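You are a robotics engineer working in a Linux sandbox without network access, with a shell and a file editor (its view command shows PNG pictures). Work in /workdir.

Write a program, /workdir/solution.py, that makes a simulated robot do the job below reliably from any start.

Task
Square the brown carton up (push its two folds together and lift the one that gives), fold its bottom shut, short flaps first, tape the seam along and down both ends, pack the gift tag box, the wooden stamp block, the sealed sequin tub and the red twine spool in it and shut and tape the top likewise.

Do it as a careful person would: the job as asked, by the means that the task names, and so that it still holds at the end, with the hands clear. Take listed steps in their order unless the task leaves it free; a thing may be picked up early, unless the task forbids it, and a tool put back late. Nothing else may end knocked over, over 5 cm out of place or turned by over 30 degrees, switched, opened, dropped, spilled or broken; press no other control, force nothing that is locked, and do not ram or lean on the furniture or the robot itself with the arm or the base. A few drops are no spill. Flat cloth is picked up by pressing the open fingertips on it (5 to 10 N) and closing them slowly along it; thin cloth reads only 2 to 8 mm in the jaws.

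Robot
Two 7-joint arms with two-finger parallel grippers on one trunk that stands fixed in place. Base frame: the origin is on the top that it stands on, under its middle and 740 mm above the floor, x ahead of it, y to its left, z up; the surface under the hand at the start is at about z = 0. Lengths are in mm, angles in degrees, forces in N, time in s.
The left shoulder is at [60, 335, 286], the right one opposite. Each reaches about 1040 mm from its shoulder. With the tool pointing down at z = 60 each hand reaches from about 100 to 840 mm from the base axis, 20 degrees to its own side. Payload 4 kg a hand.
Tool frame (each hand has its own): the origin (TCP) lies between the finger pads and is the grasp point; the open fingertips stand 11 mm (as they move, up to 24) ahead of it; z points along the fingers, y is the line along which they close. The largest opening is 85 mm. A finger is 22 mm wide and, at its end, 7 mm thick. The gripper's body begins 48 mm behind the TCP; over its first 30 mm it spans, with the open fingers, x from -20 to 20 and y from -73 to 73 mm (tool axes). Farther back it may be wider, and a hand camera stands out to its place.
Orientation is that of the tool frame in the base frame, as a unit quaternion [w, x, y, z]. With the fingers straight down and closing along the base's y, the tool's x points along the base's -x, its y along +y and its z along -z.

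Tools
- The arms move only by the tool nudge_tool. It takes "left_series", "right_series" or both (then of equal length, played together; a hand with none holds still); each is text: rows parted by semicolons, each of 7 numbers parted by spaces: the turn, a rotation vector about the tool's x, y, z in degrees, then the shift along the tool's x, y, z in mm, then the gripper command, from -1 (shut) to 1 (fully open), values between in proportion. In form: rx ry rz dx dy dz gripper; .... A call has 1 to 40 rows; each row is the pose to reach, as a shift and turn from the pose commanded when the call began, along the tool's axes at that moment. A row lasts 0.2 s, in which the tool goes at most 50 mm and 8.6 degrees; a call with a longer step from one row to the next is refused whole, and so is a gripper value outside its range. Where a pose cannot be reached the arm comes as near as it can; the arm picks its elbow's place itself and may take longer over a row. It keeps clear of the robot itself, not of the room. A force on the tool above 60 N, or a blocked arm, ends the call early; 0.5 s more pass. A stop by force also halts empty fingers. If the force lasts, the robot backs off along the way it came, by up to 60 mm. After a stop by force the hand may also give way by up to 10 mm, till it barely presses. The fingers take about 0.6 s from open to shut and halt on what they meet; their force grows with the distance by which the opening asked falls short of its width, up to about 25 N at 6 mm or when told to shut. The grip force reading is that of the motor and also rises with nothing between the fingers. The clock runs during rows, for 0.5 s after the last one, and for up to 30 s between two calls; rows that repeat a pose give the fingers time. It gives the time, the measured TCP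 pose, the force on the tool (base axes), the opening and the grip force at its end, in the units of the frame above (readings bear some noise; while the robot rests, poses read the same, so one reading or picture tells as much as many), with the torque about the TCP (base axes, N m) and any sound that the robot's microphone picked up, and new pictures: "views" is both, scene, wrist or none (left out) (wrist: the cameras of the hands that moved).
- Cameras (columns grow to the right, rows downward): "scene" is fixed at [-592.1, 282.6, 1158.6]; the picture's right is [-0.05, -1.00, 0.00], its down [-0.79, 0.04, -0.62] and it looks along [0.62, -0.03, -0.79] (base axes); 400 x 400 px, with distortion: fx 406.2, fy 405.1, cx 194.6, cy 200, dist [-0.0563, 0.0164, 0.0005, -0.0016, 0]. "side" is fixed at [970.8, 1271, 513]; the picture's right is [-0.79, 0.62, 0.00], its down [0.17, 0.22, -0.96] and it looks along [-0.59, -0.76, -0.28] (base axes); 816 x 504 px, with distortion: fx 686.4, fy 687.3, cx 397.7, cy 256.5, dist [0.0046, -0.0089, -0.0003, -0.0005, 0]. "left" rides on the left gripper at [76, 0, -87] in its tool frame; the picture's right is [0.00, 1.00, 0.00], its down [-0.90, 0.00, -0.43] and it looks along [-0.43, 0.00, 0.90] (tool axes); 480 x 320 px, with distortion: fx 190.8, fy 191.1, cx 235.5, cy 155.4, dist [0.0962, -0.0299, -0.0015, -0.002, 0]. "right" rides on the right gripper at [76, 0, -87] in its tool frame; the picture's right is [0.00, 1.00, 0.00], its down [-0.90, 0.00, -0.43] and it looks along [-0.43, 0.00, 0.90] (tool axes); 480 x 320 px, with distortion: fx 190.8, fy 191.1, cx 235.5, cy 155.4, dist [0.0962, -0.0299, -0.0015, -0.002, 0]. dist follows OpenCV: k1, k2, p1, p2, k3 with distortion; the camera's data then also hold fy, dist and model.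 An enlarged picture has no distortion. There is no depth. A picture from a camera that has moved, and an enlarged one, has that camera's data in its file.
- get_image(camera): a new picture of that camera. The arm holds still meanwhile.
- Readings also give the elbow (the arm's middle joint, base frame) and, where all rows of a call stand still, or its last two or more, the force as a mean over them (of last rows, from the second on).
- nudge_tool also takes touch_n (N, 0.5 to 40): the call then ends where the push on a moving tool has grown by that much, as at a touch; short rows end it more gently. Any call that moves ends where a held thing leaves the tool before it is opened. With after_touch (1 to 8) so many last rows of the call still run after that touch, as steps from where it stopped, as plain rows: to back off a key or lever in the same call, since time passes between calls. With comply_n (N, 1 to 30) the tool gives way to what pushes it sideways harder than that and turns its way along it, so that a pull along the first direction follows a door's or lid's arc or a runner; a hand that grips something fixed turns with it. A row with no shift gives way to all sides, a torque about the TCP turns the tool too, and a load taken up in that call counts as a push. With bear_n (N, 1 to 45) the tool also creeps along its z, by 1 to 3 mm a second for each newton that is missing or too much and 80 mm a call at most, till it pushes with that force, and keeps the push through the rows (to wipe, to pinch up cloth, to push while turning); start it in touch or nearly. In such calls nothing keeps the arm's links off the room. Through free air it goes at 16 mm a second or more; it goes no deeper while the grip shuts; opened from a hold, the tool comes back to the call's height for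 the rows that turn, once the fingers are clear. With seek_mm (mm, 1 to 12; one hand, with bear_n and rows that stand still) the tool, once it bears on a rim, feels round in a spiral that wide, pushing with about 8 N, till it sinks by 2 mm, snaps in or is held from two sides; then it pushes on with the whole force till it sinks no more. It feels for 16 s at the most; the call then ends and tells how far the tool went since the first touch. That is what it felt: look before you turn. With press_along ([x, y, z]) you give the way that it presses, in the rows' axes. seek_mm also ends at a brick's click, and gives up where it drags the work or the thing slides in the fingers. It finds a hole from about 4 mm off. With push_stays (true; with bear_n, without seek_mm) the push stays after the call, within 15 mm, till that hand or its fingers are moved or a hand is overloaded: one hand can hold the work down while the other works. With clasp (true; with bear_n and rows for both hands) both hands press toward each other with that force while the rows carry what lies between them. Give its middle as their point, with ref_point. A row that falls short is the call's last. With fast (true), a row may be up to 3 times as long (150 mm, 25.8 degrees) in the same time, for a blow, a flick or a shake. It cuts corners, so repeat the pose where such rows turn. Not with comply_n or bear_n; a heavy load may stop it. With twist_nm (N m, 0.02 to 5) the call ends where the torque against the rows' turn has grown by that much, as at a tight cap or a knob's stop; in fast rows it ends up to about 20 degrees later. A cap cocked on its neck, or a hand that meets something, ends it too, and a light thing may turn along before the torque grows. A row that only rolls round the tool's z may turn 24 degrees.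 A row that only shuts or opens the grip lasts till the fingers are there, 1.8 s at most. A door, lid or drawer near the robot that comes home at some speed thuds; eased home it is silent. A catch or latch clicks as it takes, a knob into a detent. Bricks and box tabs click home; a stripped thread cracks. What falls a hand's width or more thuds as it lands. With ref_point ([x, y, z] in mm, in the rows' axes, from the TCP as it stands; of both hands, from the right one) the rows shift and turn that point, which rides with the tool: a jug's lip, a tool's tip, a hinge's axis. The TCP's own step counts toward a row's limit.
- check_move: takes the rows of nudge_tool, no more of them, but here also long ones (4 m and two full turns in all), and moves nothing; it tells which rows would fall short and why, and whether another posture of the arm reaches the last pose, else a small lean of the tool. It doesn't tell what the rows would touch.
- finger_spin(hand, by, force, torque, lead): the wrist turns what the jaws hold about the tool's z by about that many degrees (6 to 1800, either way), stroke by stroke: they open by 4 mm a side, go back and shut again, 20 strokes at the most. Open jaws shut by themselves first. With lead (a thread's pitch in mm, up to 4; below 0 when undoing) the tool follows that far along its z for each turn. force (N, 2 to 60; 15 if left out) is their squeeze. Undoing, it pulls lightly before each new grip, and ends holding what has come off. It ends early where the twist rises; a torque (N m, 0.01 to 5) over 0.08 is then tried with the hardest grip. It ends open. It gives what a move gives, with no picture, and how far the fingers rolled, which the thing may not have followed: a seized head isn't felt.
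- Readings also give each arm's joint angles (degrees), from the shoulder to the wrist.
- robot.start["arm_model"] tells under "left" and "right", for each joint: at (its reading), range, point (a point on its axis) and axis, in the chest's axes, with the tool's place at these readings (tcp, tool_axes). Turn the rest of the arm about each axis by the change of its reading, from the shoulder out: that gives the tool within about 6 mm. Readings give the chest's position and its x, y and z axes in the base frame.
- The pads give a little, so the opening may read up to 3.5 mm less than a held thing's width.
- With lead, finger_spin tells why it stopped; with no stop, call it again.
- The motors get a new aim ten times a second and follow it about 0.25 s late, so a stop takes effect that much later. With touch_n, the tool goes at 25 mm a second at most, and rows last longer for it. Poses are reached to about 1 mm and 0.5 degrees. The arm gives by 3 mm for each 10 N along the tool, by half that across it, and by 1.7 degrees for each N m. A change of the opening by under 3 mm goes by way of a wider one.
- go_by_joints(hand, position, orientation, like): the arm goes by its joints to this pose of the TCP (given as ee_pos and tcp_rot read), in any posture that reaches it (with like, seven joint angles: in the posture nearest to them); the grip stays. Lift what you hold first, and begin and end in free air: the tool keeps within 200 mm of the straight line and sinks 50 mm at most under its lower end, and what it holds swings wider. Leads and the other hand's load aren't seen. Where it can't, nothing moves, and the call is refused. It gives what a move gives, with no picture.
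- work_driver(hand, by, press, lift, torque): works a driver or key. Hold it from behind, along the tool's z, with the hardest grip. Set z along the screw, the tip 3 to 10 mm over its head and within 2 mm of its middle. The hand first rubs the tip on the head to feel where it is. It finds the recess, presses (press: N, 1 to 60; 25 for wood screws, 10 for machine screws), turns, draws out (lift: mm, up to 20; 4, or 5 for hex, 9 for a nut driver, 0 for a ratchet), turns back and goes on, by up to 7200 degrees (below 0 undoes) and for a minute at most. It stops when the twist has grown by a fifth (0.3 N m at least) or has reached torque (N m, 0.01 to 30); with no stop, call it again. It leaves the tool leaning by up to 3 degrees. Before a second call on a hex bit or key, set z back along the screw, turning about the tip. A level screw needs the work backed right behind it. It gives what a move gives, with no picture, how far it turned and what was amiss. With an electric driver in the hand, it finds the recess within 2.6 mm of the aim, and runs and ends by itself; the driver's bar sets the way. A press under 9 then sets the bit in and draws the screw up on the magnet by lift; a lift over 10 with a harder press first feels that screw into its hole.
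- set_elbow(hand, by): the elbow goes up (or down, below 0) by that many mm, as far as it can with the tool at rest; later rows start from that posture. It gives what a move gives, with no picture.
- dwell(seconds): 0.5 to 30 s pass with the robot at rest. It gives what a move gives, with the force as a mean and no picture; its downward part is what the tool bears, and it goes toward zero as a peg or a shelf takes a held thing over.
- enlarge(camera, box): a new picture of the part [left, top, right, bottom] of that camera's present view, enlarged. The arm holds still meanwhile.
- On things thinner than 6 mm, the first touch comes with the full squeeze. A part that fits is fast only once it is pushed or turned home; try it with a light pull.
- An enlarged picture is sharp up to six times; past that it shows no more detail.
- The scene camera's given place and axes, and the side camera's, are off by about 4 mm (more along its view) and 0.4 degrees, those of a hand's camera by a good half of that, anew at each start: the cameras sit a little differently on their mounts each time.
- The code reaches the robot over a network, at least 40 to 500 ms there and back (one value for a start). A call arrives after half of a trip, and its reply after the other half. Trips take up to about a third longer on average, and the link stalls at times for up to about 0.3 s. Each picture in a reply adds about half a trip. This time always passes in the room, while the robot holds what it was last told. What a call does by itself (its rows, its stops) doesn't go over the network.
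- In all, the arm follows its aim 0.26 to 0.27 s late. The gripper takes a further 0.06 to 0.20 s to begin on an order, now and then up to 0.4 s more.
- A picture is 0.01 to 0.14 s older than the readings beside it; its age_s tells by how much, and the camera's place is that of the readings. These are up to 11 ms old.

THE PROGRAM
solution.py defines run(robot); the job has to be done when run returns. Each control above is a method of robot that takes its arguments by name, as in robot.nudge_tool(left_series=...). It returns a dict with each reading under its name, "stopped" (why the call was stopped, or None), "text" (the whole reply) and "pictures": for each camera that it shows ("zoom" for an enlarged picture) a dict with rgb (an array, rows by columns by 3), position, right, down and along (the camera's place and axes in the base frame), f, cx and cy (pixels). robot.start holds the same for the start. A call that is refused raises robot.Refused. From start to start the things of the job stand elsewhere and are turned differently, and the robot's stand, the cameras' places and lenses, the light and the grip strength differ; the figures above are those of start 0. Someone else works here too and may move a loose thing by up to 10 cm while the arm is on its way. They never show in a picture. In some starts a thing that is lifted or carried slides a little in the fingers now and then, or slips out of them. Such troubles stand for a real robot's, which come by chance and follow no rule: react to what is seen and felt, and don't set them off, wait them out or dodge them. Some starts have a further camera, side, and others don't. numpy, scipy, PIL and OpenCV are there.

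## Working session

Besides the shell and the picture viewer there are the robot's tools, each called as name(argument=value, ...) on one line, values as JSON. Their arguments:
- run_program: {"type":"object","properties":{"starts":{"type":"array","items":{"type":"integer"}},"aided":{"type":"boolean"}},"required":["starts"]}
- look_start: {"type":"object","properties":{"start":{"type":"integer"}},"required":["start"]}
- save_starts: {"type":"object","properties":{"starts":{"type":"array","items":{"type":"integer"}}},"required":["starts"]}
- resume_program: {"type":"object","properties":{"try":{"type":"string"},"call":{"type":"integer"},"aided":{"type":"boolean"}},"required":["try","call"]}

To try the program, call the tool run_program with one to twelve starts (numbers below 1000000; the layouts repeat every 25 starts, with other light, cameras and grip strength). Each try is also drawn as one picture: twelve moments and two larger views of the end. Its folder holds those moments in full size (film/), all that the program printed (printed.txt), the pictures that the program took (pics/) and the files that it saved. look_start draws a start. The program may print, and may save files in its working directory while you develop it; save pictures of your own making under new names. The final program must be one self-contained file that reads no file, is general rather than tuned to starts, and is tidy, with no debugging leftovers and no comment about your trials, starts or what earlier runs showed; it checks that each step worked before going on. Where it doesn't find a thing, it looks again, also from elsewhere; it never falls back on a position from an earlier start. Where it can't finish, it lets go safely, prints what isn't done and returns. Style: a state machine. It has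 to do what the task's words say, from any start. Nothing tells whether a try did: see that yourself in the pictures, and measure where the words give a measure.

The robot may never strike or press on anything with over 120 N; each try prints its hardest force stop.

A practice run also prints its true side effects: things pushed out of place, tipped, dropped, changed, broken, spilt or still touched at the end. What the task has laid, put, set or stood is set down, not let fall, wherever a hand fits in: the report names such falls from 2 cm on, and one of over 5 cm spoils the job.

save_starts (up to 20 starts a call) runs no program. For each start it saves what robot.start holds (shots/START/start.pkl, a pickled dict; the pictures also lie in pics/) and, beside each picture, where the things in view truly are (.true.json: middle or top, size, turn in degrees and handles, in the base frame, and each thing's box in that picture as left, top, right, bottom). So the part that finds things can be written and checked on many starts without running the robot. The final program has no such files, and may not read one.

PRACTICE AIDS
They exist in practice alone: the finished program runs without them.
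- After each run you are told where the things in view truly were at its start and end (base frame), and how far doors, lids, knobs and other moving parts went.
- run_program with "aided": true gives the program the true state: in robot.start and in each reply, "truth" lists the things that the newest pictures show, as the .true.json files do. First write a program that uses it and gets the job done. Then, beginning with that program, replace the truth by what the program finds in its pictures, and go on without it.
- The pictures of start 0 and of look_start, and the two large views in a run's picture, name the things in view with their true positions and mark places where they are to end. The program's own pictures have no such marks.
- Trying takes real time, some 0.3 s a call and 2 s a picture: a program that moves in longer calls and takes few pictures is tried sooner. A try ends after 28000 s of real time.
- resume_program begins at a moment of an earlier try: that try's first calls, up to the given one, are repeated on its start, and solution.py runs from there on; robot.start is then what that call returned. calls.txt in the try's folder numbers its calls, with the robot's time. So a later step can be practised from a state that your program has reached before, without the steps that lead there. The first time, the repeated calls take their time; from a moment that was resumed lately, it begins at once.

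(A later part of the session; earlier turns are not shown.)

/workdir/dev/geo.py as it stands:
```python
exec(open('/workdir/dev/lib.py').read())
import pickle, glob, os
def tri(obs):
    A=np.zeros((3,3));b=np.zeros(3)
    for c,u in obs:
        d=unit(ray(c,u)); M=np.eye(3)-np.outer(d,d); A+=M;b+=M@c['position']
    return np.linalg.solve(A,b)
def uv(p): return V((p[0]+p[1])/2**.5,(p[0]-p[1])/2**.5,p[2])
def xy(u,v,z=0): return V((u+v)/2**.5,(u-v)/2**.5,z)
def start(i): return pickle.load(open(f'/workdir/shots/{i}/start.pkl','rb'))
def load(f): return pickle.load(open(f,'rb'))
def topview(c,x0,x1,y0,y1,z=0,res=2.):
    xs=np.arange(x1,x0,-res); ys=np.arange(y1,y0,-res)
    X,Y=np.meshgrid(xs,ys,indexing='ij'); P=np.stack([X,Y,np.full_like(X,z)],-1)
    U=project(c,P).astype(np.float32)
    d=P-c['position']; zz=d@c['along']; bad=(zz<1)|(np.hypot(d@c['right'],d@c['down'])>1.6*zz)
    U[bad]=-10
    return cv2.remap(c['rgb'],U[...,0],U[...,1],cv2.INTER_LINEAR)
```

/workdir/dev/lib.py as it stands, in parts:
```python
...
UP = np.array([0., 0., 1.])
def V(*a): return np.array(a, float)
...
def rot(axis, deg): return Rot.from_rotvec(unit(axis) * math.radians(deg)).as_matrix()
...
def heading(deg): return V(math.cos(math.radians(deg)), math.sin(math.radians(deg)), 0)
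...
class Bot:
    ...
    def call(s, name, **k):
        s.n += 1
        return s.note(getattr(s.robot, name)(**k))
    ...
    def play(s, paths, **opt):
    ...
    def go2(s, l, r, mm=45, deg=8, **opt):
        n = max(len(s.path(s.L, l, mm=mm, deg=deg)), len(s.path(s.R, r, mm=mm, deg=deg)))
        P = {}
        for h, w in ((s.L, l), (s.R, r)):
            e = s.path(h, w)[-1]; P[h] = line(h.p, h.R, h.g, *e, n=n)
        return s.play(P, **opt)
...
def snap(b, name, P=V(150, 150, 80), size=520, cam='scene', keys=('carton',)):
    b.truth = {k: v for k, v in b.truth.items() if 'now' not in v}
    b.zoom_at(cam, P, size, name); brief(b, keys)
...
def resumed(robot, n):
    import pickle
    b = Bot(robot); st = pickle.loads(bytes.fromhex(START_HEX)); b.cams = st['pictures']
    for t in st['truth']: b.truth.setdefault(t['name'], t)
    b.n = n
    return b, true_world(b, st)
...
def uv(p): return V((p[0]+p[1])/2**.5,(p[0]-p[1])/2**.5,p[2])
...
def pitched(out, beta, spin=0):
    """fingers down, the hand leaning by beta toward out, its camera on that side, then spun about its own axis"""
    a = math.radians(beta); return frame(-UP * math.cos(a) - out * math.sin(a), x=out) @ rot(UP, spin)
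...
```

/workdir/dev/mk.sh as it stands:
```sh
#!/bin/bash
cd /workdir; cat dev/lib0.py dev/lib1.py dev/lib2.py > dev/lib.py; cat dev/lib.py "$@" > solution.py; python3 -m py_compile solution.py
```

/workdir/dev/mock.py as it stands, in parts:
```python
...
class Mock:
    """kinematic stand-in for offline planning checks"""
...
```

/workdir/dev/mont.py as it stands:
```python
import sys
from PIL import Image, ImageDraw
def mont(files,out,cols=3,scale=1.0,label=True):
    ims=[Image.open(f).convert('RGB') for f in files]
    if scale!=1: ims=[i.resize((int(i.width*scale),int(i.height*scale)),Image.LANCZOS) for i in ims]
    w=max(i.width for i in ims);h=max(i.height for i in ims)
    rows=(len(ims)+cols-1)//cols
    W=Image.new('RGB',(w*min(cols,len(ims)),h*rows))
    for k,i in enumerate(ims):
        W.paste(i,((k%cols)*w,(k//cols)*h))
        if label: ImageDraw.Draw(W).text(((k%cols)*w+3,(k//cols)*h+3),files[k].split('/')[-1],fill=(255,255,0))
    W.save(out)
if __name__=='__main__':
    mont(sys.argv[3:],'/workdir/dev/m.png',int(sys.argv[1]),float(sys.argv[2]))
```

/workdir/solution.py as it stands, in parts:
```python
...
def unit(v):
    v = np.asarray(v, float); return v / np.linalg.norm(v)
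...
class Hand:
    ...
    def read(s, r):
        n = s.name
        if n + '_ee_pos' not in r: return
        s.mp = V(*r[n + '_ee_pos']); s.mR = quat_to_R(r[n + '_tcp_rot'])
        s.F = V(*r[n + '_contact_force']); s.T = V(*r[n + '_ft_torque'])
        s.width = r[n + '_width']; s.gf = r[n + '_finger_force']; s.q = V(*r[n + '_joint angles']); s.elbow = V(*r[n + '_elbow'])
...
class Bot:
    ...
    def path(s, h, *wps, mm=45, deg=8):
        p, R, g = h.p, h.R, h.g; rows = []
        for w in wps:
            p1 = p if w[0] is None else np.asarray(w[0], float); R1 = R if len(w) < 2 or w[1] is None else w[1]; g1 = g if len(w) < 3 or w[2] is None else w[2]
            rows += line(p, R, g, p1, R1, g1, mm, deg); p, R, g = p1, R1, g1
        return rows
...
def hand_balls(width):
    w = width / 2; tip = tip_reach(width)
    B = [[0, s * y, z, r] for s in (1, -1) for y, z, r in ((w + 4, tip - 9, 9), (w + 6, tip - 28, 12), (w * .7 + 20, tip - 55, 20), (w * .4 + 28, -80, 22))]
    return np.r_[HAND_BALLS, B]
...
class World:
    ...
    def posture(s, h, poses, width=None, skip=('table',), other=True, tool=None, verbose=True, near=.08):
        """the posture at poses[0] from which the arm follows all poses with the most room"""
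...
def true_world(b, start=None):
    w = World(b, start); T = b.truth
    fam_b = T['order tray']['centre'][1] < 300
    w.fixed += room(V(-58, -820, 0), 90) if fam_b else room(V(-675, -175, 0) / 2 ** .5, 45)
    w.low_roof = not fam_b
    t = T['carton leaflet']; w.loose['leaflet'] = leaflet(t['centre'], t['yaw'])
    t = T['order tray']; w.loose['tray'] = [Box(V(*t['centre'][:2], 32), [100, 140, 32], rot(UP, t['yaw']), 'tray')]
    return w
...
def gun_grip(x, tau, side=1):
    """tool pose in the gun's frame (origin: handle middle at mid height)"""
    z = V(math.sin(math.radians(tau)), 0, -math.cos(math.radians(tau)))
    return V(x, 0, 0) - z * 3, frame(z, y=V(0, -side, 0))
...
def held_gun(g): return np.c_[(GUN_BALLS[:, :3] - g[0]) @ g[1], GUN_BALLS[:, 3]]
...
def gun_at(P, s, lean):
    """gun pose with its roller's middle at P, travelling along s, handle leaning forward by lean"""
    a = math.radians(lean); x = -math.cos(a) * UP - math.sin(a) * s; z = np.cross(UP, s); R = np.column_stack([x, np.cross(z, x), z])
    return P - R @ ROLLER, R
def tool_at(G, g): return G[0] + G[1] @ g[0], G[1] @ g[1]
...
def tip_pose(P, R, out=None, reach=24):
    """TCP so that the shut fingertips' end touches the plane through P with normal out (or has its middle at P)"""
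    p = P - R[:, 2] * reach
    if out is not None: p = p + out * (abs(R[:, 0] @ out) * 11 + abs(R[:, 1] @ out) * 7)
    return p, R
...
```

resume_program(try="032_start13", call=74, aided=true)

```text
start 13: the program ran to its end; ended at 146 s after 16 calls; force stops 0; side effects: order box right is still touched; order box left is still touched; picture: runs/033_start13/film.png
truly, at the start (base frame, mm): brown carton middle [113.0, 198.0, 2.0], turned -135.0 degrees; gift tag box middle [307.0, 579.0, 20.0], turned 48.0 degrees; brown carton inside top [82.0, 230.0, 79.0], turned -135.0 degrees; wooden stamp block middle [396.0, 427.0, 16.0], turned 41.0 degrees; sealed sequin tub middle [458.0, 497.0, 29.0], turned 45.0 degrees; red twine spool middle [375.0, 526.0, 34.0], turned -135.0 degrees; carton leaflet middle [325.0, -14.0, 133.0], turned -135.0 degrees; order tray middle [371.0, 515.0, 5.0], turned 45.0 degrees
truly, at the end (base frame, mm): brown carton middle [233.0, 332.0, 138.0], turned -133.0 degrees; gift tag box middle [322.0, 585.0, 20.0], turned 53.0 degrees; brown carton inside top [279.0, 290.0, 201.0], turned -133.0 degrees; wooden stamp block middle [421.0, 440.0, 16.0], turned 45.0 degrees; sealed sequin tub middle [478.0, 514.0, 29.0], turned 49.0 degrees; red twine spool middle [393.0, 538.0, 34.0], turned -130.0 degrees; brown carton left bottom flap middle [342.0, 373.0, 239.0], turned to 0.0 degrees (shut 90.0, open 0.0); brown carton right bottom flap middle [190.0, 209.0, 241.0], turned to 0.1 degrees (shut 90.0, open 0.0); brown carton left wall middle [358.0, 358.0, 157.0], turned to 83.3 degrees (shut 90.0, open 0.0); brown carton right wall middle [206.0, 194.0, 159.0], turned to 83.3 degrees (shut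 90.0, open 0.0); brown carton left top flap middle [374.0, 342.0, 76.0], turned to 0.0 degrees (shut 90.0, open 0.0); brown carton right top flap middle [222.0, 178.0, 77.0], turned to -0.0 degrees (shut 90.0, open 0.0); brown carton front bottom flap middle [217.0, 348.0, 224.0], turned to 0.2 degrees (shut 90.0, open 0.0); brown carton back bottom flap middle [313.0, 236.0, 264.0], turned to 0.0 degrees (shut 90.0, open 0.0); brown carton back wall middle [330.0, 220.0, 178.0], turned to 96.7 degrees (shut 90.0, open 0.0); brown carton front top flap middle [250.0, 316.0, 52.0], turned to 0.2 degrees (shut 90.0, open 0.0)
truly, parts that move: brown carton left wall turns from 90 (shut) to 0 (open) degrees: 83 at the start, 83 to 83.5 on the way, 83.3 at the end; brown carton left top flap turns from 90 (shut) to 0 (open) degrees: 0 at the start, 0 to 0 on the way, 0 at the end; brown carton left bottom flap turns from 90 (shut) to 0 (open) degrees: 0 at the start, 0 to 0 on the way, 0 at the end; brown carton right wall turns from 90 (shut) to 0 (open) degrees: 83 at the start, 83 to 83.5 on the way, 83.3 at the end; brown carton right top flap turns from 90 (shut) to 0 (open) degrees: -0 at the start, -0 to -0 on the way, -0 at the end; brown carton right bottom flap turns from 90 (shut) to 0 (open) degrees: 0.1 at the start, 0.1 to 0.1 on the way, 0.1 at the end; brown carton back wall turns from 90 (shut) to 0 (open) degrees: 97 at the start, 96.5 to 97 on the way, 96.7 at the end; brown carton front top flap turns from 90 (shut) to 0 (open) degrees: 0.1 at the start, 0.1 to 0.2 on the way, 0.2 at the end
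    brown carton [279, 291, 112] yaw -133 tilt 24, left wall=83.3, right wall=83.3
#76 t127 l [363.5 385.8 214.3] err 3.0/0.4 F [ 4.3  4.9 -0.4] w 0.1 q [-13  29  16  97 -18  88 -32]  
#76 t127 r [177.4 188.  213.2] err 2.9/0.1 F [-4.8 -5.8 -0.3] w 0.0 q [ -71  -24 -150  109   22   23  104]  
    brown carton [266, 305, 113] yaw -133 tilt 38, left wall=83.3, right wall=83.3
#78 t130 l [362.8 385.  214.4] err 2.0/0.1 F [ 5.   4.3 -0.3] w 0.1 q [-10  30  20  97 -19  89 -50]  
#78 t130 r [178.2 187.8 213.8] err 2.4/0.5 F [-5.1 -4.7 -0.4] w 0.0 q [ -68  -25 -145  109   15   22   91]  
    brown carton [254, 315, 119] yaw -133 tilt 51, left wall=83.3, right wall=83.3
#80 t132 l [362.1 384.4 214.3] err 1.1/0.3 F [ 2.7  2.4 -0.7] w 0.1 q [ -6  30  26  97 -21  90 -68]  
#80 t132 r [178.9 188.5 214. ] err 1.4/0.1 F [-2.2 -3.7 -0.6] w 0.0 q [ -64  -26 -140  109    8   22   77]  
    brown carton [244, 323, 127] yaw -133 tilt 64, left wall=83.3, right wall=83.3
#82 t134 l [362.4 384.3 214.5] err 0.8/0.4 F [ 2.3  2.7 -0.8] w 0.1 q [ -7  30  26  97 -21  90 -68]  
#82 t134 r [179.  188.  214.4] err 1.1/0.1 F [-3.  -2.9  0.2] w 0.0 q [ -64  -26 -139  109    8   22   77]  
[2.1 1.7 0. ] [-2.5 -2.2 -0.3]
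    brown carton [244, 323, 128] yaw -133 tilt 64, left wall=83.3, right wall=83.3
#85 t138 l [362.  384.8 214.4] err 0.4/0.5 F [ 1.7  2.3 -0.9] w 0.1 q [ -7  31  26  97 -21  90 -68]  
#85 t138 r [178.1 188.  214.6] err 1.1/0.3 F [-1.2 -2.5 -0.7] w 0.0 q [ -63  -26 -139  109    8   22   77]  
[ 1.4  1.9 -0.5] [-0.8 -1.7 -0.3]
    brown carton [243, 324, 128] yaw -133 tilt 64, left wall=83.3, right wall=83.3
#88 t143 l [362.2 385.1 214.2] err 0.8/0.5 F [ 1.   1.5 -0.4] w 0.1 q [ -7  31  26  97 -21  90 -68]  
#88 t143 r [178.1 187.8 215.4] err 1.6/0.4 F [-0.6 -1.2 -0.4] w 0.0 q [ -63  -26 -139  109    8   22   77]  
[ 0.7  1.6 -0.5] [-0.8 -0.7 -0.2]
    brown carton [233, 332, 138] yaw -133 tilt 75, left wall=83.3, right wall=83.3
```

```bash
cd /workdir; tail -1 runs/033_start13/calls.txt; cat > dev/e3.py <<'EOF'
def standing(b):
    t=b.truth['brown carton']; ex=heading(t['yaw']); ey=np.cross(UP,ex)
    return V(*t['centre'][:2],0)+ey*73, ex, ey
def flap_tip(H,inn,a,beta,r=45):
    R=pitched(-inn,beta); a=math.radians(a); d=inn*math.sin(a)+UP*math.cos(a); n=-inn*math.cos(a)+UP*math.sin(a)
    return H+r*d+(2+11*abs(R[:,0]@n))*n-R[:,2]*24,R,-1
def run(robot):
    b,w=resumed(robot,90); L,R_=b.L,b.R; L.g=R_.g=-1
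    C=V(275,294,0); ex=heading(-133); ey=heading(-43)
    b.go2((L.p+ex*2,L.R@rot(UP,-20)),(R_.p-ex*2,R_.R@rot(UP,20)),deg=5); snap(b,'a0',C+UP*150,600,'side')
    b.go2((L.p-UP*31,),(R_.p-UP*31,),mm=5); snap(b,'a1',C+UP*150,600,'side')
    b.go2((L.p-ex*20,),(R_.p+ex*20,),mm=5); snap(b,'a2',C+UP*150,600,'side')
    C,ex,ey=standing(b); C=C+ex*9; print(uv(C))
    HL,HR=C-ex*108+UP*176,C+ex*108+UP*176
    l,r=flap_tip(HL,ex,0,35),flap_tip(HR,-ex,0,35)
    b.go2((l[0]-ex*15,l[1]),(r[0]+ex*15,r[1]))
    a0=-15
    for a1 in (30,60,90,45,120,60,145,70):
        A=np.linspace(a0,a1,int(abs(a1-a0)/6)+2)[1:]; a0=a1
        be=lambda a: np.interp(a,[0,90,145],[35,15,5])
        b.play({L:[flap_tip(HL,ex,a,be(a)) for a in A],R_:[flap_tip(HR,-ex,a,be(a)) for a in A]}); snap(b,'f%d'%a1,C+UP*150,500,'side')
EOF
dev/mk.sh dev/hex_start.py dev/e3.py
```

```text
90 146.1 s enlarge
```

resume_program(try="033_start13", call=90, aided=true)

```text
start 13: the program ran to its end; ended at 185 s after 23 calls; force stops 0; side effects: order box left bottom is still touched; picture: runs/034_start13/film.png
truly, at the start (base frame, mm): brown carton middle [113.0, 198.0, 2.0], turned -135.0 degrees; gift tag box middle [307.0, 579.0, 20.0], turned 48.0 degrees; brown carton inside top [82.0, 230.0, 79.0], turned -135.0 degrees; wooden stamp block middle [396.0, 427.0, 16.0], turned 41.0 degrees; sealed sequin tub middle [458.0, 497.0, 29.0], turned 45.0 degrees; red twine spool middle [375.0, 526.0, 34.0], turned -135.0 degrees; carton leaflet middle [325.0, -14.0, 133.0], turned -135.0 degrees; order tray middle [371.0, 515.0, 5.0], turned 45.0 degrees
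truly, at the end (base frame, mm): brown carton middle [224.0, 339.0, 127.0], turned -130.0 degrees; gift tag box middle [322.0, 585.0, 20.0], turned 53.0 degrees; wooden stamp block middle [421.0, 440.0, 16.0], turned 45.0 degrees; sealed sequin tub middle [478.0, 514.0, 29.0], turned 49.0 degrees; red twine spool middle [393.0, 538.0, 34.0], turned -130.0 degrees; brown carton left bottom flap middle [329.0, 346.0, 187.0], turned to 69.7 degrees (shut 90.0, open 0.0); brown carton right bottom flap middle [234.0, 228.0, 183.0], turned to 75.2 degrees (shut 90.0, open 0.0); brown carton right wall middle [209.0, 201.0, 127.0], turned to 87.4 degrees (shut 90.0, open 0.0); brown carton front bottom flap middle [223.0, 339.0, 215.0], turned to -1.5 degrees (shut 90.0, open 0.0); brown carton left wall middle [353.0, 373.0, 127.0], turned to 87.4 degrees (shut 90.0, open 0.0); brown carton back bottom flap middle [338.0, 235.0, 215.0], turned to -0.9 degrees (shut 90.0, open 0.0); brown carton back wall middle [338.0, 235.0, 127.0], turned to 92.6 degrees (shut 90.0, open 0.0); brown carton right top flap middle [209.0, 201.0, 42.0], turned to -0.0 degrees (shut 90.0, open 0.0); brown carton left top flap middle [353.0, 373.0, 42.0], turned to 0.0 degrees (shut 90.0, open 0.0); brown carton front top flap middle [224.0, 338.0, 38.0], turned to 0.6 degrees (shut 90.0, open 0.0); brown carton back top flap middle [337.0, 236.0, 38.0], turned to 0.9 degrees (shut 90.0, open 0.0)
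truly, parts that move: brown carton left bottom flap turns from 90 (shut) to 0 (open) degrees: 0 at the start, 0 to 128.9 on the way, 69.7 at the end; brown carton right bottom flap turns from 90 (shut) to 0 (open) degrees: 0.1 at the start, 0.1 to 139.7 on the way, 75.2 at the end; brown carton left wall turns from 90 (shut) to 0 (open) degrees: 83.3 at the start, 81.8 to 87.5 on the way, 87.4 at the end; brown carton right wall turns from 90 (shut) to 0 (open) degrees: 83.3 at the start, 81.8 to 87.5 on the way, 87.4 at the end; brown carton left top flap turns from 90 (shut) to 0 (open) degrees: 0 at the start, 0 to 0 on the way, 0 at the end; brown carton right top flap turns from 90 (shut) to 0 (open) degrees: -0 at the start, -0 to -0 on the way, -0 at the end; brown carton back wall turns from 90 (shut) to 0 (open) degrees: 96.7 at the start, 92.5 to 98.2 on the way, 92.6 at the end; brown carton back bottom flap turns from 90 (shut) to 0 (open) degrees: 0 at the start, -0.9 to 0 on the way, -0.9 at the end
 t160 r [208.5 201.8 240. ] err 2.2/0.5 F [-3.2 -3.5  0.5] w 0.0 q [ -87  -23 -160   99    7   34  150]  
    brown carton [225, 340, 127] yaw -130 tilt 90, left B=34.6, left wall=86.9, right B=23.5, right wall=86.9
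#100 t162 l [326.7 346.5 225.4] err 2.2/0.2 F [1.1 1.  1.3] w 0.1 q [-10  13   9 112 -14  74 -25]  
#100 t162 r [224.9 221.7 226.3] err 2.4/0.5 F [-0.7 -1.6  3.3] w 0.0 q [ -94  -28 -164   90    2   42  157]  
    brown carton [226, 342, 126] yaw -130 tilt 90, left B=61.2, left wall=87, right B=51.5, right wall=87
#102 t165 l [319.6 338.5 207.2] err 3.4/0.4 F [0.6 1.8 5.1] w 0.1 q [ -6   9   8 119 -11  64 -31]  
#102 t165 r [232.1 231.3 208.9] err 5.0/0.4 F [ 0.  -0.1  5.5] w 0.0 q [ -97  -33 -164   82   -5   51  163]  
    brown carton [226, 342, 126] yaw -130 tilt 90, left B=82, left wall=87.3, right B=75.1, right wall=87.3
#104 t168 l [332.6 354.7 234.9] err 1.5/0.1 F [0.2 0.3 1. ] w 0.1 q [-12  16  10 108 -15  79 -23]  
#104 t168 r [217.6 213.5 233.6] err 0.7/0.3 F [-0.2  0.2 -0.6] w 0.0 q [ -88  -26 -159   95    0   38  157]  
    brown carton [226, 341, 127] yaw -130 tilt 90, left B=49.8, left wall=86.9, right B=38.4, right wall=86.9
#106 t172 l [318.9 336.7 186.3] err 1.6/0.2 F [0.  1.6 4.1] w 0.1 q [ -3   8   7 124  -9  55 -35]  
#106 t172 r [232.4 232.1 188.7] err 4.0/0.5 F [0.7 0.3 5.8] w 0.0 q [ -99  -37 -165   77   -8   57  165]  
    brown carton [226, 341, 126] yaw -130 tilt 90, front B=-1.5, left B=107, left wall=87.5, right B=112, right wall=87.5
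#108 t176 l [326.3 345.6 224.9] err 1.5/0.5 F [0.6 0.  0.6] w 0.1 q [-10  13  10 113 -14  74 -25]  
#108 t176 r [225.1 222.1 224.2] err 0.3/0.1 F [0.  0.2 0.7] w 0.0 q [ -92  -29 -161   90   -2   43  159]  
    brown carton [225, 340, 127] yaw -130 tilt 90, front B=-1.5, left B=61.9, left wall=87.1, right B=59.2, right wall=87.1
#110 t180 l [322.7 341.1 170.9] err 1.8/0.1 F [-1.4 -1.8  2.3] w 0.1 q [ -1   8   7 127  -6  48 -40]  
#110 t180 r [229.3 227.6 173.1] err 4.1/0.6 F [1.5 1.6 4.4] w 0.0 q [-101  -40 -166   74   -8   61  166]  
    brown carton [225, 340, 126] yaw -130 tilt 90, front B=-1.5, left B=128.8, left wall=87.4, right B=139.7, right wall=87.4
#112 t184 l [322.6 342.4 216.6] err 1.0/0.3 F [0.1 0.  0.4] w 0.1 q [ -8  12   9 115 -13  70 -27]  
#112 t184 r [228.  225.9 215.8] err 0.4/0.1 F [-0.6  0.2  0.5] w 0.0 q [ -93  -30 -162   88   -3   45  161]  
    brown carton [224, 339, 127] yaw -130 tilt 90, front B=-1.5, left B=69.7, left wall=87.4, right B=75.2, right wall=87.4
```

```bash
cd /workdir; head -14 runs/034_start13/printed.txt | cut -c1-200; python3 dev/mont.py 3 0.55 runs/034_start13/a2.png runs/034_start13/f30.png runs/034_start13/f90.png runs/034_start13/f145.png runs/034_start13/f70.png
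```

```text
#91 t148 l [361.3 383.  215. ] err 1.2/0.4 F [0.3 0.  0.3] w 0.1 q [ -3  31  30  97 -22  91 -85]  
#91 t148 r [179.3 189.5 215.5] err 0.5/0.4 F [-0.6  0.4  0.5] w 0.0 q [ -60  -28 -134  109    1   21   64]  
    brown carton [224, 337, 127] yaw -129 tilt 90, left wall=81.8, right wall=81.8
#93 t151 l [361.3 383.5 183.9] err 0.9/0.3 F [-0.5 -0.5  0.7] w 0.1 q [ -4  34  30 100 -23  87 -83]  
#93 t151 r [179.3 189.2 185. ] err 0.9/0.2 F [-0.4  0.3  0.2] w 0.0 q [ -62  -30 -136  112   -1   16   64]  
    brown carton [224, 337, 127] yaw -129 tilt 90, left wall=81.8, right wall=81.8
#95 t153 l [375.  397.4 183.7] err 1.2/0.3 F [ 0.5 -0.7  0.6] w 0.1 q [ -5  36  30  96 -23  89 -83]  
#95 t153 r [166.3 174.6 184.1] err 0.4/0.2 F [0.2 0.  0.8] w 0.0 q [ -58  -30 -134  114    0   16   62]  
    brown carton [224, 337, 127] yaw -129 tilt 90, left wall=81.8, right wall=81.8
[395.4  -6.4   0. ]
#97 t157 l [369.  398.9 241.9] err 1.6/0.3 F [ 0.   0.2 -0.4] w 0.1 q [-19  28  11  93 -17  93 -16]  
#97 t157 r [181.8 168.4 240.8] err 0.9/0.4 F [0.2 0.  0.6] w 0.0 q [ -76  -17 -155  112   27   24  126]  
#98 t160 l [341.8 365.8 241.4] err 2.4/0.4 F [2.7 3.1 0.8] w 0.1 q [-14  19  10 104 -16  83 -21]  
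#98 t160 r [208.5 201.8 240. ] err 2.2/0.5 F [-3.2 -3.5  0.5] w 0.0 q [ -87  -23 -160   99    7   34  150]  
```

View /workdir/dev/m.png

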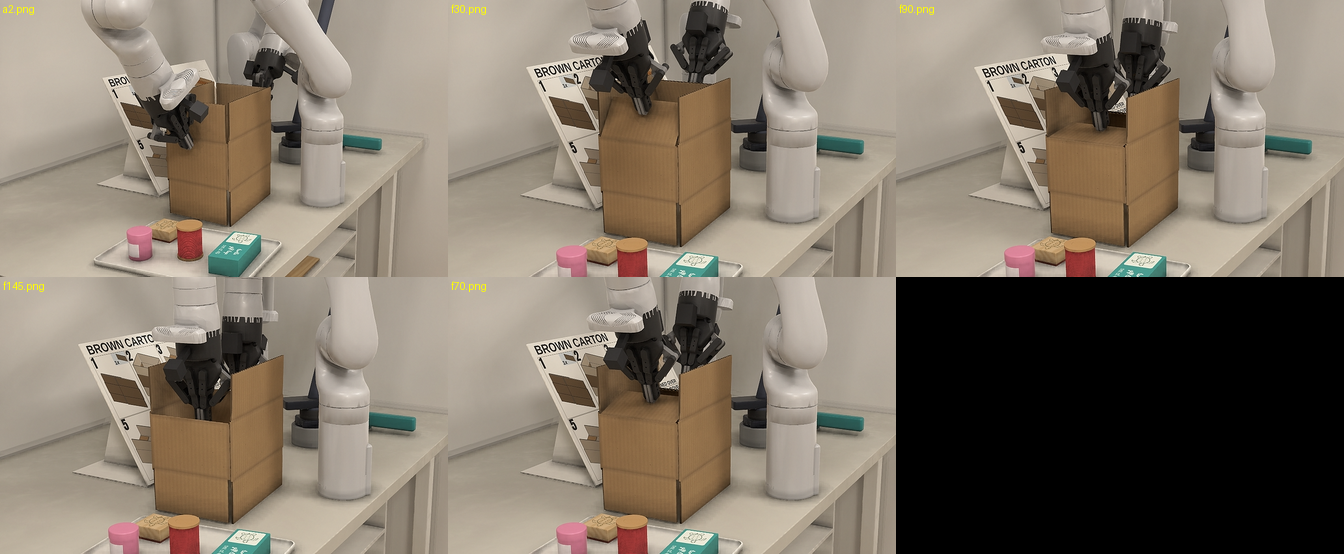

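```bash
cd /workdir; tail -1 runs/034_start13/calls.txt; cat >> dev/lib2.py <<'EOF'
def standing(b):
    t=b.truth['brown carton']; ex=heading(t['yaw']); ey=np.cross(UP,ex)
    return V(*t['centre'][:2],0)+ey*77, ex, ey
def flap_tip(H,inn,a,R,r=45):
    a=math.radians(a); d=inn*math.sin(a)+UP*math.cos(a); n=-inn*math.cos(a)+UP*math.sin(a)
    return H+r*d+(2+11*abs(R[:,0]@n)+7*abs(R[:,1]@n))*n-R[:,2]*24,R,-1
def sweep(a0,a1,step=6): return np.linspace(a0,a1,int(abs(a1-a0)/step)+2)[1:]
EOF
cat > dev/e3.py <<'EOF'
def run(robot):
    b,w=resumed(robot,113); L,R_=b.L,b.R; L.g=R_.g=-1
    C=V(281,287,0); ex=heading(-130); ey=heading(-40)
    HL,HR=C-ex*112+UP*174,C+ex*112+UP*174
    a0=70
    be=lambda a: np.interp(a,[0,90,145,165],[35,15,5,0])
    for a1,dw in ((145,0),(60,0),(145,10),(60,0),(165,0),(60,0)):
        A=sweep(a0,a1); a0=a1
        b.play({L:[flap_tip(HL,ex,a,pitched(-ex,be(a))) for a in A],R_:[flap_tip(HR,-ex,a,pitched(ex,be(a))) for a in A]})
        if dw: b.call('dwell',seconds=dw); print(L.F,R_.F)
        snap(b,'f%d'%a1,C+UP*150,500,'side')
    HL,HR=C-ey*77+UP*178,C+ey*77+UP*178
    Rl=rot(ex,10)@pitched(-ex,25); Rr=rot(ex,-10)@pitched(ex,25); print(Rl[:,2]@ey,Rr[:,2]@ey)
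    l,r=flap_tip(HL,ey,-15,Rl,55),flap_tip(HR,-ey,-15,Rr,55)
    b.go2((L.p+UP*80,),(R_.p+UP*80,)); b.go2((l[0]+UP*45,Rl),(r[0]+UP*45,Rr)); b.go2(l,r)
    a0=-15
    for a1 in (20,45,70,95):
        A=sweep(a0,a1); a0=a1
        b.play({L:[flap_tip(HL,ey,a,Rl,55) for a in A],R_:[flap_tip(HR,-ey,a,Rr,55) for a in A]})
        snap(b,'g%d'%a1,C+UP*150,500,'side')
EOF
dev/mk.sh dev/hex_start.py dev/e3.py
```

```text
113 184.6 s enlarge
```

resume_program(try="034_start13", call=113, aided=true)

```text
start 13: the program ran to its end; ended at 236 s after 24 calls; force stops 0; side effects: order box back bottom is still touched; order box front bottom is still touched; picture: runs/035_start13/film.png
truly, at the start (base frame, mm): brown carton middle [113.0, 198.0, 2.0], turned -135.0 degrees; gift tag box middle [307.0, 579.0, 20.0], turned 48.0 degrees; brown carton inside top [82.0, 230.0, 79.0], turned -135.0 degrees; wooden stamp block middle [396.0, 427.0, 16.0], turned 41.0 degrees; sealed sequin tub middle [458.0, 497.0, 29.0], turned 45.0 degrees; red twine spool middle [375.0, 526.0, 34.0], turned -135.0 degrees; carton leaflet middle [325.0, -14.0, 133.0], turned -135.0 degrees; order tray middle [371.0, 515.0, 5.0], turned 45.0 degrees
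truly, at the end (base frame, mm): brown carton middle [236.0, 336.0, 126.0], turned -136.0 degrees; gift tag box middle [322.0, 585.0, 20.0], turned 53.0 degrees; brown carton inside top [289.0, 281.0, 171.0], turned -136.0 degrees; wooden stamp block middle [421.0, 440.0, 16.0], turned 45.0 degrees; sealed sequin tub middle [478.0, 514.0, 29.0], turned 49.0 degrees; red twine spool middle [393.0, 538.0, 34.0], turned -130.0 degrees; brown carton front bottom flap middle [262.0, 309.0, 178.0], turned to 89.1 degrees (shut 90.0, open 0.0); brown carton back bottom flap middle [315.0, 252.0, 178.0], turned to 88.7 degrees (shut 90.0, open 0.0); brown carton right bottom flap middle [236.0, 229.0, 172.0], turned to 92.0 degrees (shut 90.0, open 0.0); brown carton left bottom flap middle [341.0, 332.0, 172.0], turned to 92.6 degrees (shut 90.0, open 0.0); brown carton back wall middle [341.0, 225.0, 126.0], turned to 90.8 degrees (shut 90.0, open 0.0); brown carton right wall middle [208.0, 203.0, 126.0], turned to 89.2 degrees (shut 90.0, open 0.0); brown carton left wall middle [369.0, 358.0, 126.0], turned to 89.2 degrees (shut 90.0, open 0.0); brown carton front top flap middle [236.0, 336.0, 38.0], turned to 1.3 degrees (shut 90.0, open 0.0); brown carton back top flap middle [341.0, 225.0, 38.0], turned to 0.7 degrees (shut 90.0, open 0.0); brown carton left top flap middle [369.0, 358.0, 42.0], turned to 0.0 degrees (shut 90.0, open 0.0)
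truly, parts that move: brown carton left bottom flap turns from 90 (shut) to 0 (open) degrees: 0 at the start, 0 to 161.8 on the way, 92.6 at the end; brown carton right bottom flap turns from 90 (shut) to 0 (open) degrees: 0.1 at the start, 0.1 to 161 on the way, 92 at the end; brown carton left wall turns from 90 (shut) to 0 (open) degrees: 83.3 at the start, 81.8 to 90 on the way, 89.2 at the end; brown carton right wall turns from 90 (shut) to 0 (open) degrees: 83.3 at the start, 81.8 to 90 on the way, 89.2 at the end; brown carton left top flap turns from 90 (shut) to 0 (open) degrees: 0 at the start, 0 to 0 on the way, 0 at the end; brown carton right top flap turns from 90 (shut) to 0 (open) degrees: -0 at the start, -0 to -0 on the way, -0 at the end; brown carton front bottom flap turns from 90 (shut) to 0 (open) degrees: 0.2 at the start, -1.5 to 89.1 on the way, 89.1 at the end; brown carton back bottom flap turns from 90 (shut) to 0 (open) degrees: 0 at the start, -0.9 to 88.7 on the way, 88.7 at the end
 is at the shoulder); short by 11.0 mm and 1.0 degrees)
#128 t226 r [344.1 214.  295.9] err 10.3/1.0 F [ 0.  -0.9  0.3] w 0.0 q [-119  -25 -175   82  -10   47  176]  right hand out of reach, approached as far as the arm can: row 3 (row 3: joint 3, 7 at its end (1 is at the shoulder); short by 11.0 mm and 1.0 degrees)
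#129 t227 l [207.8 360.5 249.4] err 1.4/0.5 F [0.1 0.  0.1] w 0.1 q [-21  -1  20 126 -13  79  -3]  right hand out of reach, approached as far as the arm can: row 2 (row 2: joint 3, 7 at its end (1 is at the shoulder); short by 24.0 mm and 1.0 degrees)
#129 t227 r [347.5 215.1 273.9] err 24.9/1.3 F [0.  0.3 0.7] w 0.0 q [-119  -26 -175   84  -10   44  176]  right hand out of reach, approached as far as the arm can: row 2 (row 2: joint 3, 7 at its end (1 is at the shoulder); short by 24.0 mm and 1.0 degrees)
#130 t229 l [211.5 357.2 251.9] err 26.8/0.4 F [-0.4  0.4  0.3] w 0.1 q [-20  -1  19 126 -14  79  -4]  right hand out of reach, approached as far as the arm can: row 1 (row 1: joint 3, 7 at its end (1 is at the shoulder); short by 11.0 mm and 1.0 degrees)
#130 t229 r [347.6 215.9 263.7] err 26.6/1.7 F [ 1.  -0.2 -0.1] w 0.0 q [-118  -27 -174   86  -10   42  176]  right hand out of reach, approached as far as the arm can: row 1 (row 1: joint 3, 7 at its end (1 is at the shoulder); short by 11.0 mm and 1.0 degrees)
    brown carton [225, 339, 127] yaw -130 tilt 90, left B=99.3, left wall=87.4, right B=99.5, right wall=87.4
#132 t231 l [248.8 327.7 245.2] err 2.0/0.3 F [-5.   4.6  1.5] w 0.1 q [-15   2  14 124 -18  76 -10]  
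#132 t231 r [316.9 244.7 245.6] err 5.9/0.4 F [ 4.5 -4.3  2.1] w 0.0 q [-114  -29 -174   86  -11   39  173]  
    brown carton [235, 335, 127] yaw -136 tilt 90, back B=44.1, front B=30.9, left B=92.6, left wall=90, right B=92, right wall=90
#134 t233 l [261.9 315.6 227.8] err 2.6/0.4 F [-3.6  1.   5.6] w 0.1 q [-14   5  13 126 -20  72 -11]  
#134 t233 r [302.5 257.7 228.2] err 4.7/0.6 F [ 4.7 -3.1  2.8] w 0.0 q [-112  -31 -173   86  -11   36  172]  
    brown carton [235, 336, 126] yaw -136 tilt 90, back B=67.4, front B=59.8, left B=92.6, left wall=89.6, right B=92, right wall=89.6
#136 t236 l [267.9 310.7 205.3] err 2.4/0.3 F [-2.4  0.9  5.7] w 0.1 q [-13   8  12 128 -22  67  -9]  
#136 t236 r [295.9 262.8 206.1] err 3.8/0.6 F [ 2.5 -0.3  4.2] w 0.0 q [-111  -32 -173   88  -11   33  172]  
    brown carton [236, 336, 126] yaw -136 tilt 90, back B=88.7, front B=89.1, left B=92.6, left wall=89.2, right B=92, right wall=89.2
```

```bash
cd /workdir; head -22 runs/035_start13/printed.txt | cut -c1-160; python3 dev/mont.py 2 0.55 runs/035_start13/g20.png runs/035_start13/g45.png runs/035_start13/g70.png runs/035_start13/g95.png
```

```text
#114 t188 l [329.8 345.9 168.5] err 2.5/0.3 F [-1.5 -1.6  2.5] w 0.1 q [ -1   9   7 126  -6  48 -37]  
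#114 t188 r [231.  228.4 170.2] err 3.2/0.2 F [0.7 1.6 4.6] w 0.0 q [-101  -41 -166   74   -9   62  165]  
    brown carton [224, 339, 126] yaw -130 tilt 90, front B=-1.5, left B=140.7, left wall=87.4, right B=139.7, right wall=87.4
#116 t193 l [334.  351.  221.9] err 0.8/0.2 F [-0.5 -0.5  0.6] w 0.1 q [-10  15  10 111 -14  74 -24]  
#116 t193 r [227.  223.4 222.8] err 1.0/0.4 F [0.3 0.4 0.4] w 0.0 q [ -92  -29 -161   90   -2   42  158]  
    brown carton [225, 339, 127] yaw -130 tilt 90, front B=-1.5, left B=77.3, left wall=87.4, right B=79.3, right wall=87.4
#118 t197 l [330.9 346.3 168.2] err 1.4/0.3 F [-0.6 -1.6  3.1] w 0.1 q [ -1  10   8 126  -6  49 -37]  
#118 t197 r [231.3 228.2 170.1] err 3.1/0.4 F [1.  1.9 3.6] w 0.0 q [-101  -41 -166   74   -9   61  165]  
[-1.1 -1.   3.1] [0.4 0.  3.5]
    brown carton [225, 339, 126] yaw -130 tilt 90, left B=141.5, left wall=87.4, right B=140.2, right wall=87.4
#121 t212 l [333.8 351.1 222.2] err 1.0/0.4 F [ 0.1 -0.2  0.3] w 0.1 q [-10  15  10 111 -14  74 -24]  
#121 t212 r [227.  222.6 222.6] err 0.8/0.3 F [-0.6  0.1  0.5] w 0.0 q [ -91  -29 -160   90   -2   43  159]  
    brown carton [224, 339, 127] yaw -130 tilt 90, left B=85.7, left wall=87.4, right B=84.9, right wall=87.4
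#123 t218 l [336.7 353.2 158.2] err 1.7/0.3 F [-2.1 -2.   1.9] w 0.1 q [  1   9   8 129  -2  42 -42]  
#123 t218 r [225.5 221.1 159.6] err 2.7/0.4 F [1.7 2.1 2.7] w 0.0 q [-101  -43 -164   70  -12   67  168]  
    brown carton [224, 338, 126] yaw -130 tilt 90, left B=161.8, left wall=87.4, right B=161, right wall=87.4
#125 t223 l [334.6 351.4 221.9] err 0.4/0.3 F [-0.5 -0.2  0. ] w 0.1 q [-10  15  10 111 -14  74 -24]  
#125 t223 r [227.5 222.6 223. ] err 1.2/0.5 F [-0.4  0.  -0.2] w 0.0 q [ -89  -29 -156   90   -6   43  162]  
    brown carton [225, 339, 127] yaw -130 tilt 90, left B=99.3, left wall=87.4, right B=99.5, right wall=87.4
0.15737869562426263 -0.15737869562426263
#127 t224 l [334.4 349.6 303.3] err 2.1/0.3 F [0.1 0.1 0.3] w 0.1 q [ -9   9  10 101 -13  88 -28]  
#127 t224 r [227.9 222.8 302.5] err 0.9/0.5 F [-0.1  0.4 -0.8] w 0.0 q [ -89  -25 -156   80   -4   56  161]  
```

View /workdir/dev/m.png

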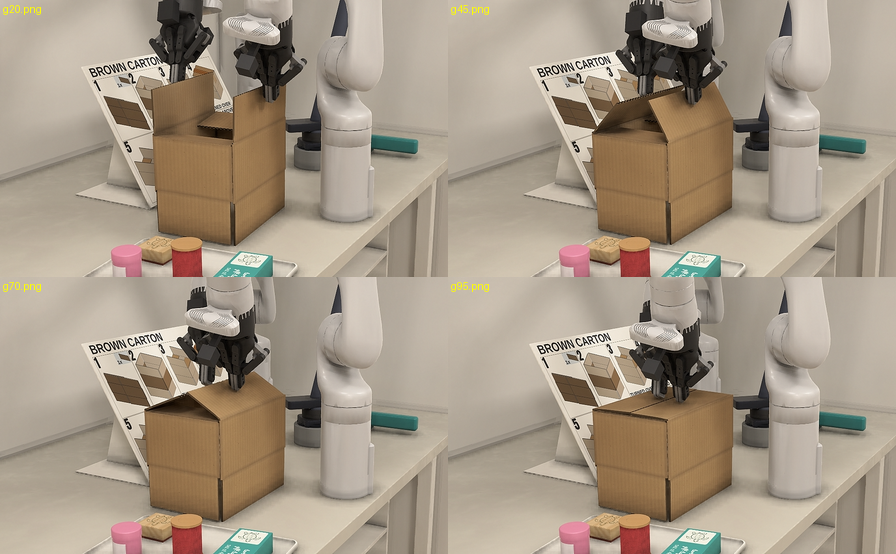

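```bash
cd /workdir; tail -1 runs/035_start13/calls.txt; cat dev/t.py; for r in 025 026 027; do sed -n '/^def run/,$p' runs/${r}_start13/solution.py; done; ls runs/010_start3 runs/011_start3
```

```text
137 236.2 s enlarge
exec(open('/workdir/dev/geo.py').read())
import sys; sys.path[:0]=['/workdir/dev','/workdir']; from mock import Mock
import solution as S, itertools,time
b=Bot(Mock(13,S)); w=true_world(b)
res=[];t=time.time()
for h,tau,side,az,C in itertools.product((b.L,b.R),(52,),(1,-1),range(0,360,15),((180,0),(180,-60),(240,30),(300,30),(360,30),(420,30))):
    g=gun_grip(45,tau,side); s=heading(az); c=xy(*C); out=[]
    if Box(c,[110,75,200],rot(UP,az)).dist(V(60,335,0))<55 or Box(c,[110,75,200],rot(UP,az)).dist(V(70,20,0))<10: continue
    for H in (109,180):
        keys=[(-122,H-45,-12),(-122,H+12,-10),(0,H+12,0),(122,H+12,30),(122,H-50,52)]
        poses=[tool_at(gun_at(c+s*a+UP*z,s,l),g) for a,z,l in keys]
        tool=np.r_[hand_balls(21),held_gun(g)]
        r=w.posture(h,poses,tool=tool,verbose=False,near=0,other=False,skip=('table','tray'))
        if h is b.R: r=[k for k in r if k[0][1]<0]
        if not r or r[0][1]<10: break
        out.append('%s %.0f'%(np.round(r[0][0]).astype(int),r[0][1]))
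    if len(out)==2: print(h.name,tau,side,az,C,*out)
print(time.time()-t)
def run(robot):
    b,w=resumed(robot,57); L,R_=b.L,b.R; L.g=R_.g=0
    b.go(L,L.p+heading(45)*30+UP*250,g=1)
    w.loose['box']=[Box(V(270,290,80),[115,128,80],rot(UP,-133),'box')]
    p,R=cam_pose(V(-110,-90,30),330,-80,0)
    p,R=V(-215,-10,230),down(-45)
    w.travel(L,p,R)
    b.pic('left','g0'); print(b.truth.get('teal tape gun'))
    b.zoom_at('scene',V(-80,-130,30),450,'g1'); print(b.truth.get('teal tape gun'))
def run(robot):
    b,w=resumed(robot,65); L,R_=b.L,b.R; L.g=1; R_.g=0
    w.loose['box']=[Box(V(270,290,80),[115,128,80],rot(UP,-133),'box')]
    G=V(-213,-23,29),rot(UP,-45); g=gun_grip(45,50,1); p,R=tool_at(G,g)
    w.loose['gun']=[Balls(G[0]+GUN_BALLS[:,:3]@G[1].T,GUN_BALLS[:,3],'gun')]
    b.go(L,g=.2)
    w.travel(L,p+UP*120,R,then=[(p,R),(p+UP*150,R)],skip=('table','gun'))
    b.go(L,p+UP*30); b.go(L,p,mm=15,touch_n=8); b.pic('left','g0')
    b.play({L:[(L.p,L.R,-1)]*2}); b.go(L,L.p+UP*80,mm=10); b.call('dwell',seconds=2); print(L.F,b.last['left_ft_torque'],L.gf,L.width)
    b.pic('left','g1'); print(b.truth.get('teal tape gun'))
    b.zoom_at('scene',V(-120,-100,80),500,'g2'); print(b.truth.get('teal tape gun'))
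    b.call('dwell',seconds=10);b.zoom_at('scene',V(-120,-100,80),500,'g3'); print(b.truth.get('teal tape gun'))
def run(robot):
    b,w=resumed(robot,76); L,R_=b.L,b.R; L.g=-1; R_.g=0
    w.loose['box']=[Box(V(270,290,80),[115,128,80],rot(UP,-133),'box')]
    g=gun_grip(45,50,1); w.held['left']=held_gun(g)
    s=heading(227); C=V(262,281,156)
    T=lambda a,z,l: tool_at(gun_at(C+s*a+UP*z,s,l),g)
    w.travel(R_,V(60,-130,330),down(100))
    b.go(L,L.p+heading(135)*230+UP*40,mm=30)
    w.travel(L,*T(-100,60,10),then=[T(-100,12,10),T(0,12,0),T(100,12,0)],skip=('table','box'),margin=30)
    P=V(262,281,220)
    b.zoom_at('scene',P,500,'g0'); print(b.truth.get('teal tape gun'))
    b.go(L,*T(-100,25,10)); b.go(L,*T(-100,0,10),touch_n=5); b.zoom_at('side',P,400,'g1')
    z=(L.p-T(-100,0,10)[0])[2]; print('z',z)
    for a in (-80,-50,0):
        b.go(L,*T(a,z-1,10),mm=8); print(L.T); snap(b,'s%d'%a,P-UP*40,350)
    b.zoom_at('side',P,400,'g2'); print([t for n,t in b.truth.items() if 'tape' in n])
runs/010_start3:
calls.txt
film
film.png
g0.pkl
g0.png
g1.pkl
g1.png
g2.pkl
g2.png
g3.pkl
g3.png
g4.pkl
g4.png
g5.pkl
g5.png
pics
printed.txt
solution.py

runs/011_start3:
calls.txt
film
film.png
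g1.pkl
g1.png
g2.pkl
g2.png
g3.pkl
g3.png
pics
printed.txt
solution.py
```

```bash
cd /workdir; python3 dev/mont.py 3 0.9 runs/010_start3/g3.png runs/010_start3/g4.png runs/010_start3/g5.png runs/011_start3/g1.png runs/011_start3/g2.png runs/011_start3/g3.png; cat > dev/t.py <<'EOF'
exec(open('/workdir/dev/geo.py').read())
import sys; sys.path[:0]=['/workdir/dev','/workdir']; from mock import Mock
import solution as S, itertools,time
b=Bot(Mock(13,S)); w=true_world(b)
h=b.L
for tau,side,az,c in itertools.product((50,),(1,-1),(44,224),(V(289,281,0),)):
    g=gun_grip(45,tau,side); s=heading(az); out=[]
    H=180
    keys=[(-126,H-45,-12),(-126,H+12,-10),(0,H+12,0),(126,H+12,30),(126,H-50,52)]
    poses=[tool_at(gun_at(c+s*a+UP*z,s,l),g) for a,z,l in keys]
    tool=np.r_[hand_balls(21),held_gun(g)]
    print(tau,side,az); r=w.posture(h,poses,tool=tool,near=0,other=False,skip=('table','tray'))
c=V(289,281,0); s=heading(44); ey=heading(-46)
for spin in (0,90,180,270):
  for out in (ey,unit(ey+s),unit(ey-s)):
    R=pitched(out,35,spin); print(spin,out)
    w.posture(b.R,[tip_pose(c+UP*260,R),tip_pose(c+UP*180,R),tip_pose(c+UP*180+ey*50,R)],width=0,other=False,near=0)
EOF
python3 dev/t.py
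```

```text
50 1 44
posture left [  73.  -33.  -30.  136. -154.  -60.  -60.] score 37 38 own ball 23 joint room 9
50 1 224
posture left [-160.  -40. -139.   68.    7.  107.   70.] score -6 64 own ball 38 joint room -1
50 -1 44
posture left [ 50. -42. -32. 136.  12.  53. -36.] score 38 64 own ball 25 joint room 9
50 -1 224
posture left [-170.  -36. -160.   69. -165. -109.   61.] score -8 65 own ball 38 joint room -2
0 [ 0.7 -0.7  0. ]
posture right [-144.  -46.  147.   59.  -11.   71. -102.] score 60 88 shelf ball 9 joint room 28
0 [ 1. -0.  0.]
0 [-0. -1.  0.]
posture right [-100.  -30. -146.   87.  -51.   48. -117.] score 60 79 shelf ball 10 joint room 29
90 [ 0.7 -0.7  0. ]
posture right [ 67.  45.  33.  59. 122. -86.   9.] score 60 108 shelf ball 10 joint room 31
90 [ 1. -0.  0.]
90 [-0. -1.  0.]
posture right [ -86.  -38. -119.   86.  112.  -61.  -18.] score 60 69 mast ball 9 joint room 56
180 [ 0.7 -0.7  0. ]
posture right [ 74.  50.  54.  59. -72.  95. 103.] score 60 115 leaflet ball 3 joint room 22
180 [ 1. -0.  0.]
180 [-0. -1.  0.]
posture right [ 92.  32.  49.  89. -59.  52.  67.] score 60 106 shelf ball 10 joint room 56
270 [ 0.7 -0.7  0. ]
posture right [ 71.  47.  42.  59. -64.  90.  11.] score 60 116 leaflet ball 3 joint room 27
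270 [ 1. -0.  0.]
270 [-0. -1.  0.]
posture right [ 93.  33.  51.  89. -61.  53. -22.] score 60 108 mast ball 9 joint room 56
```

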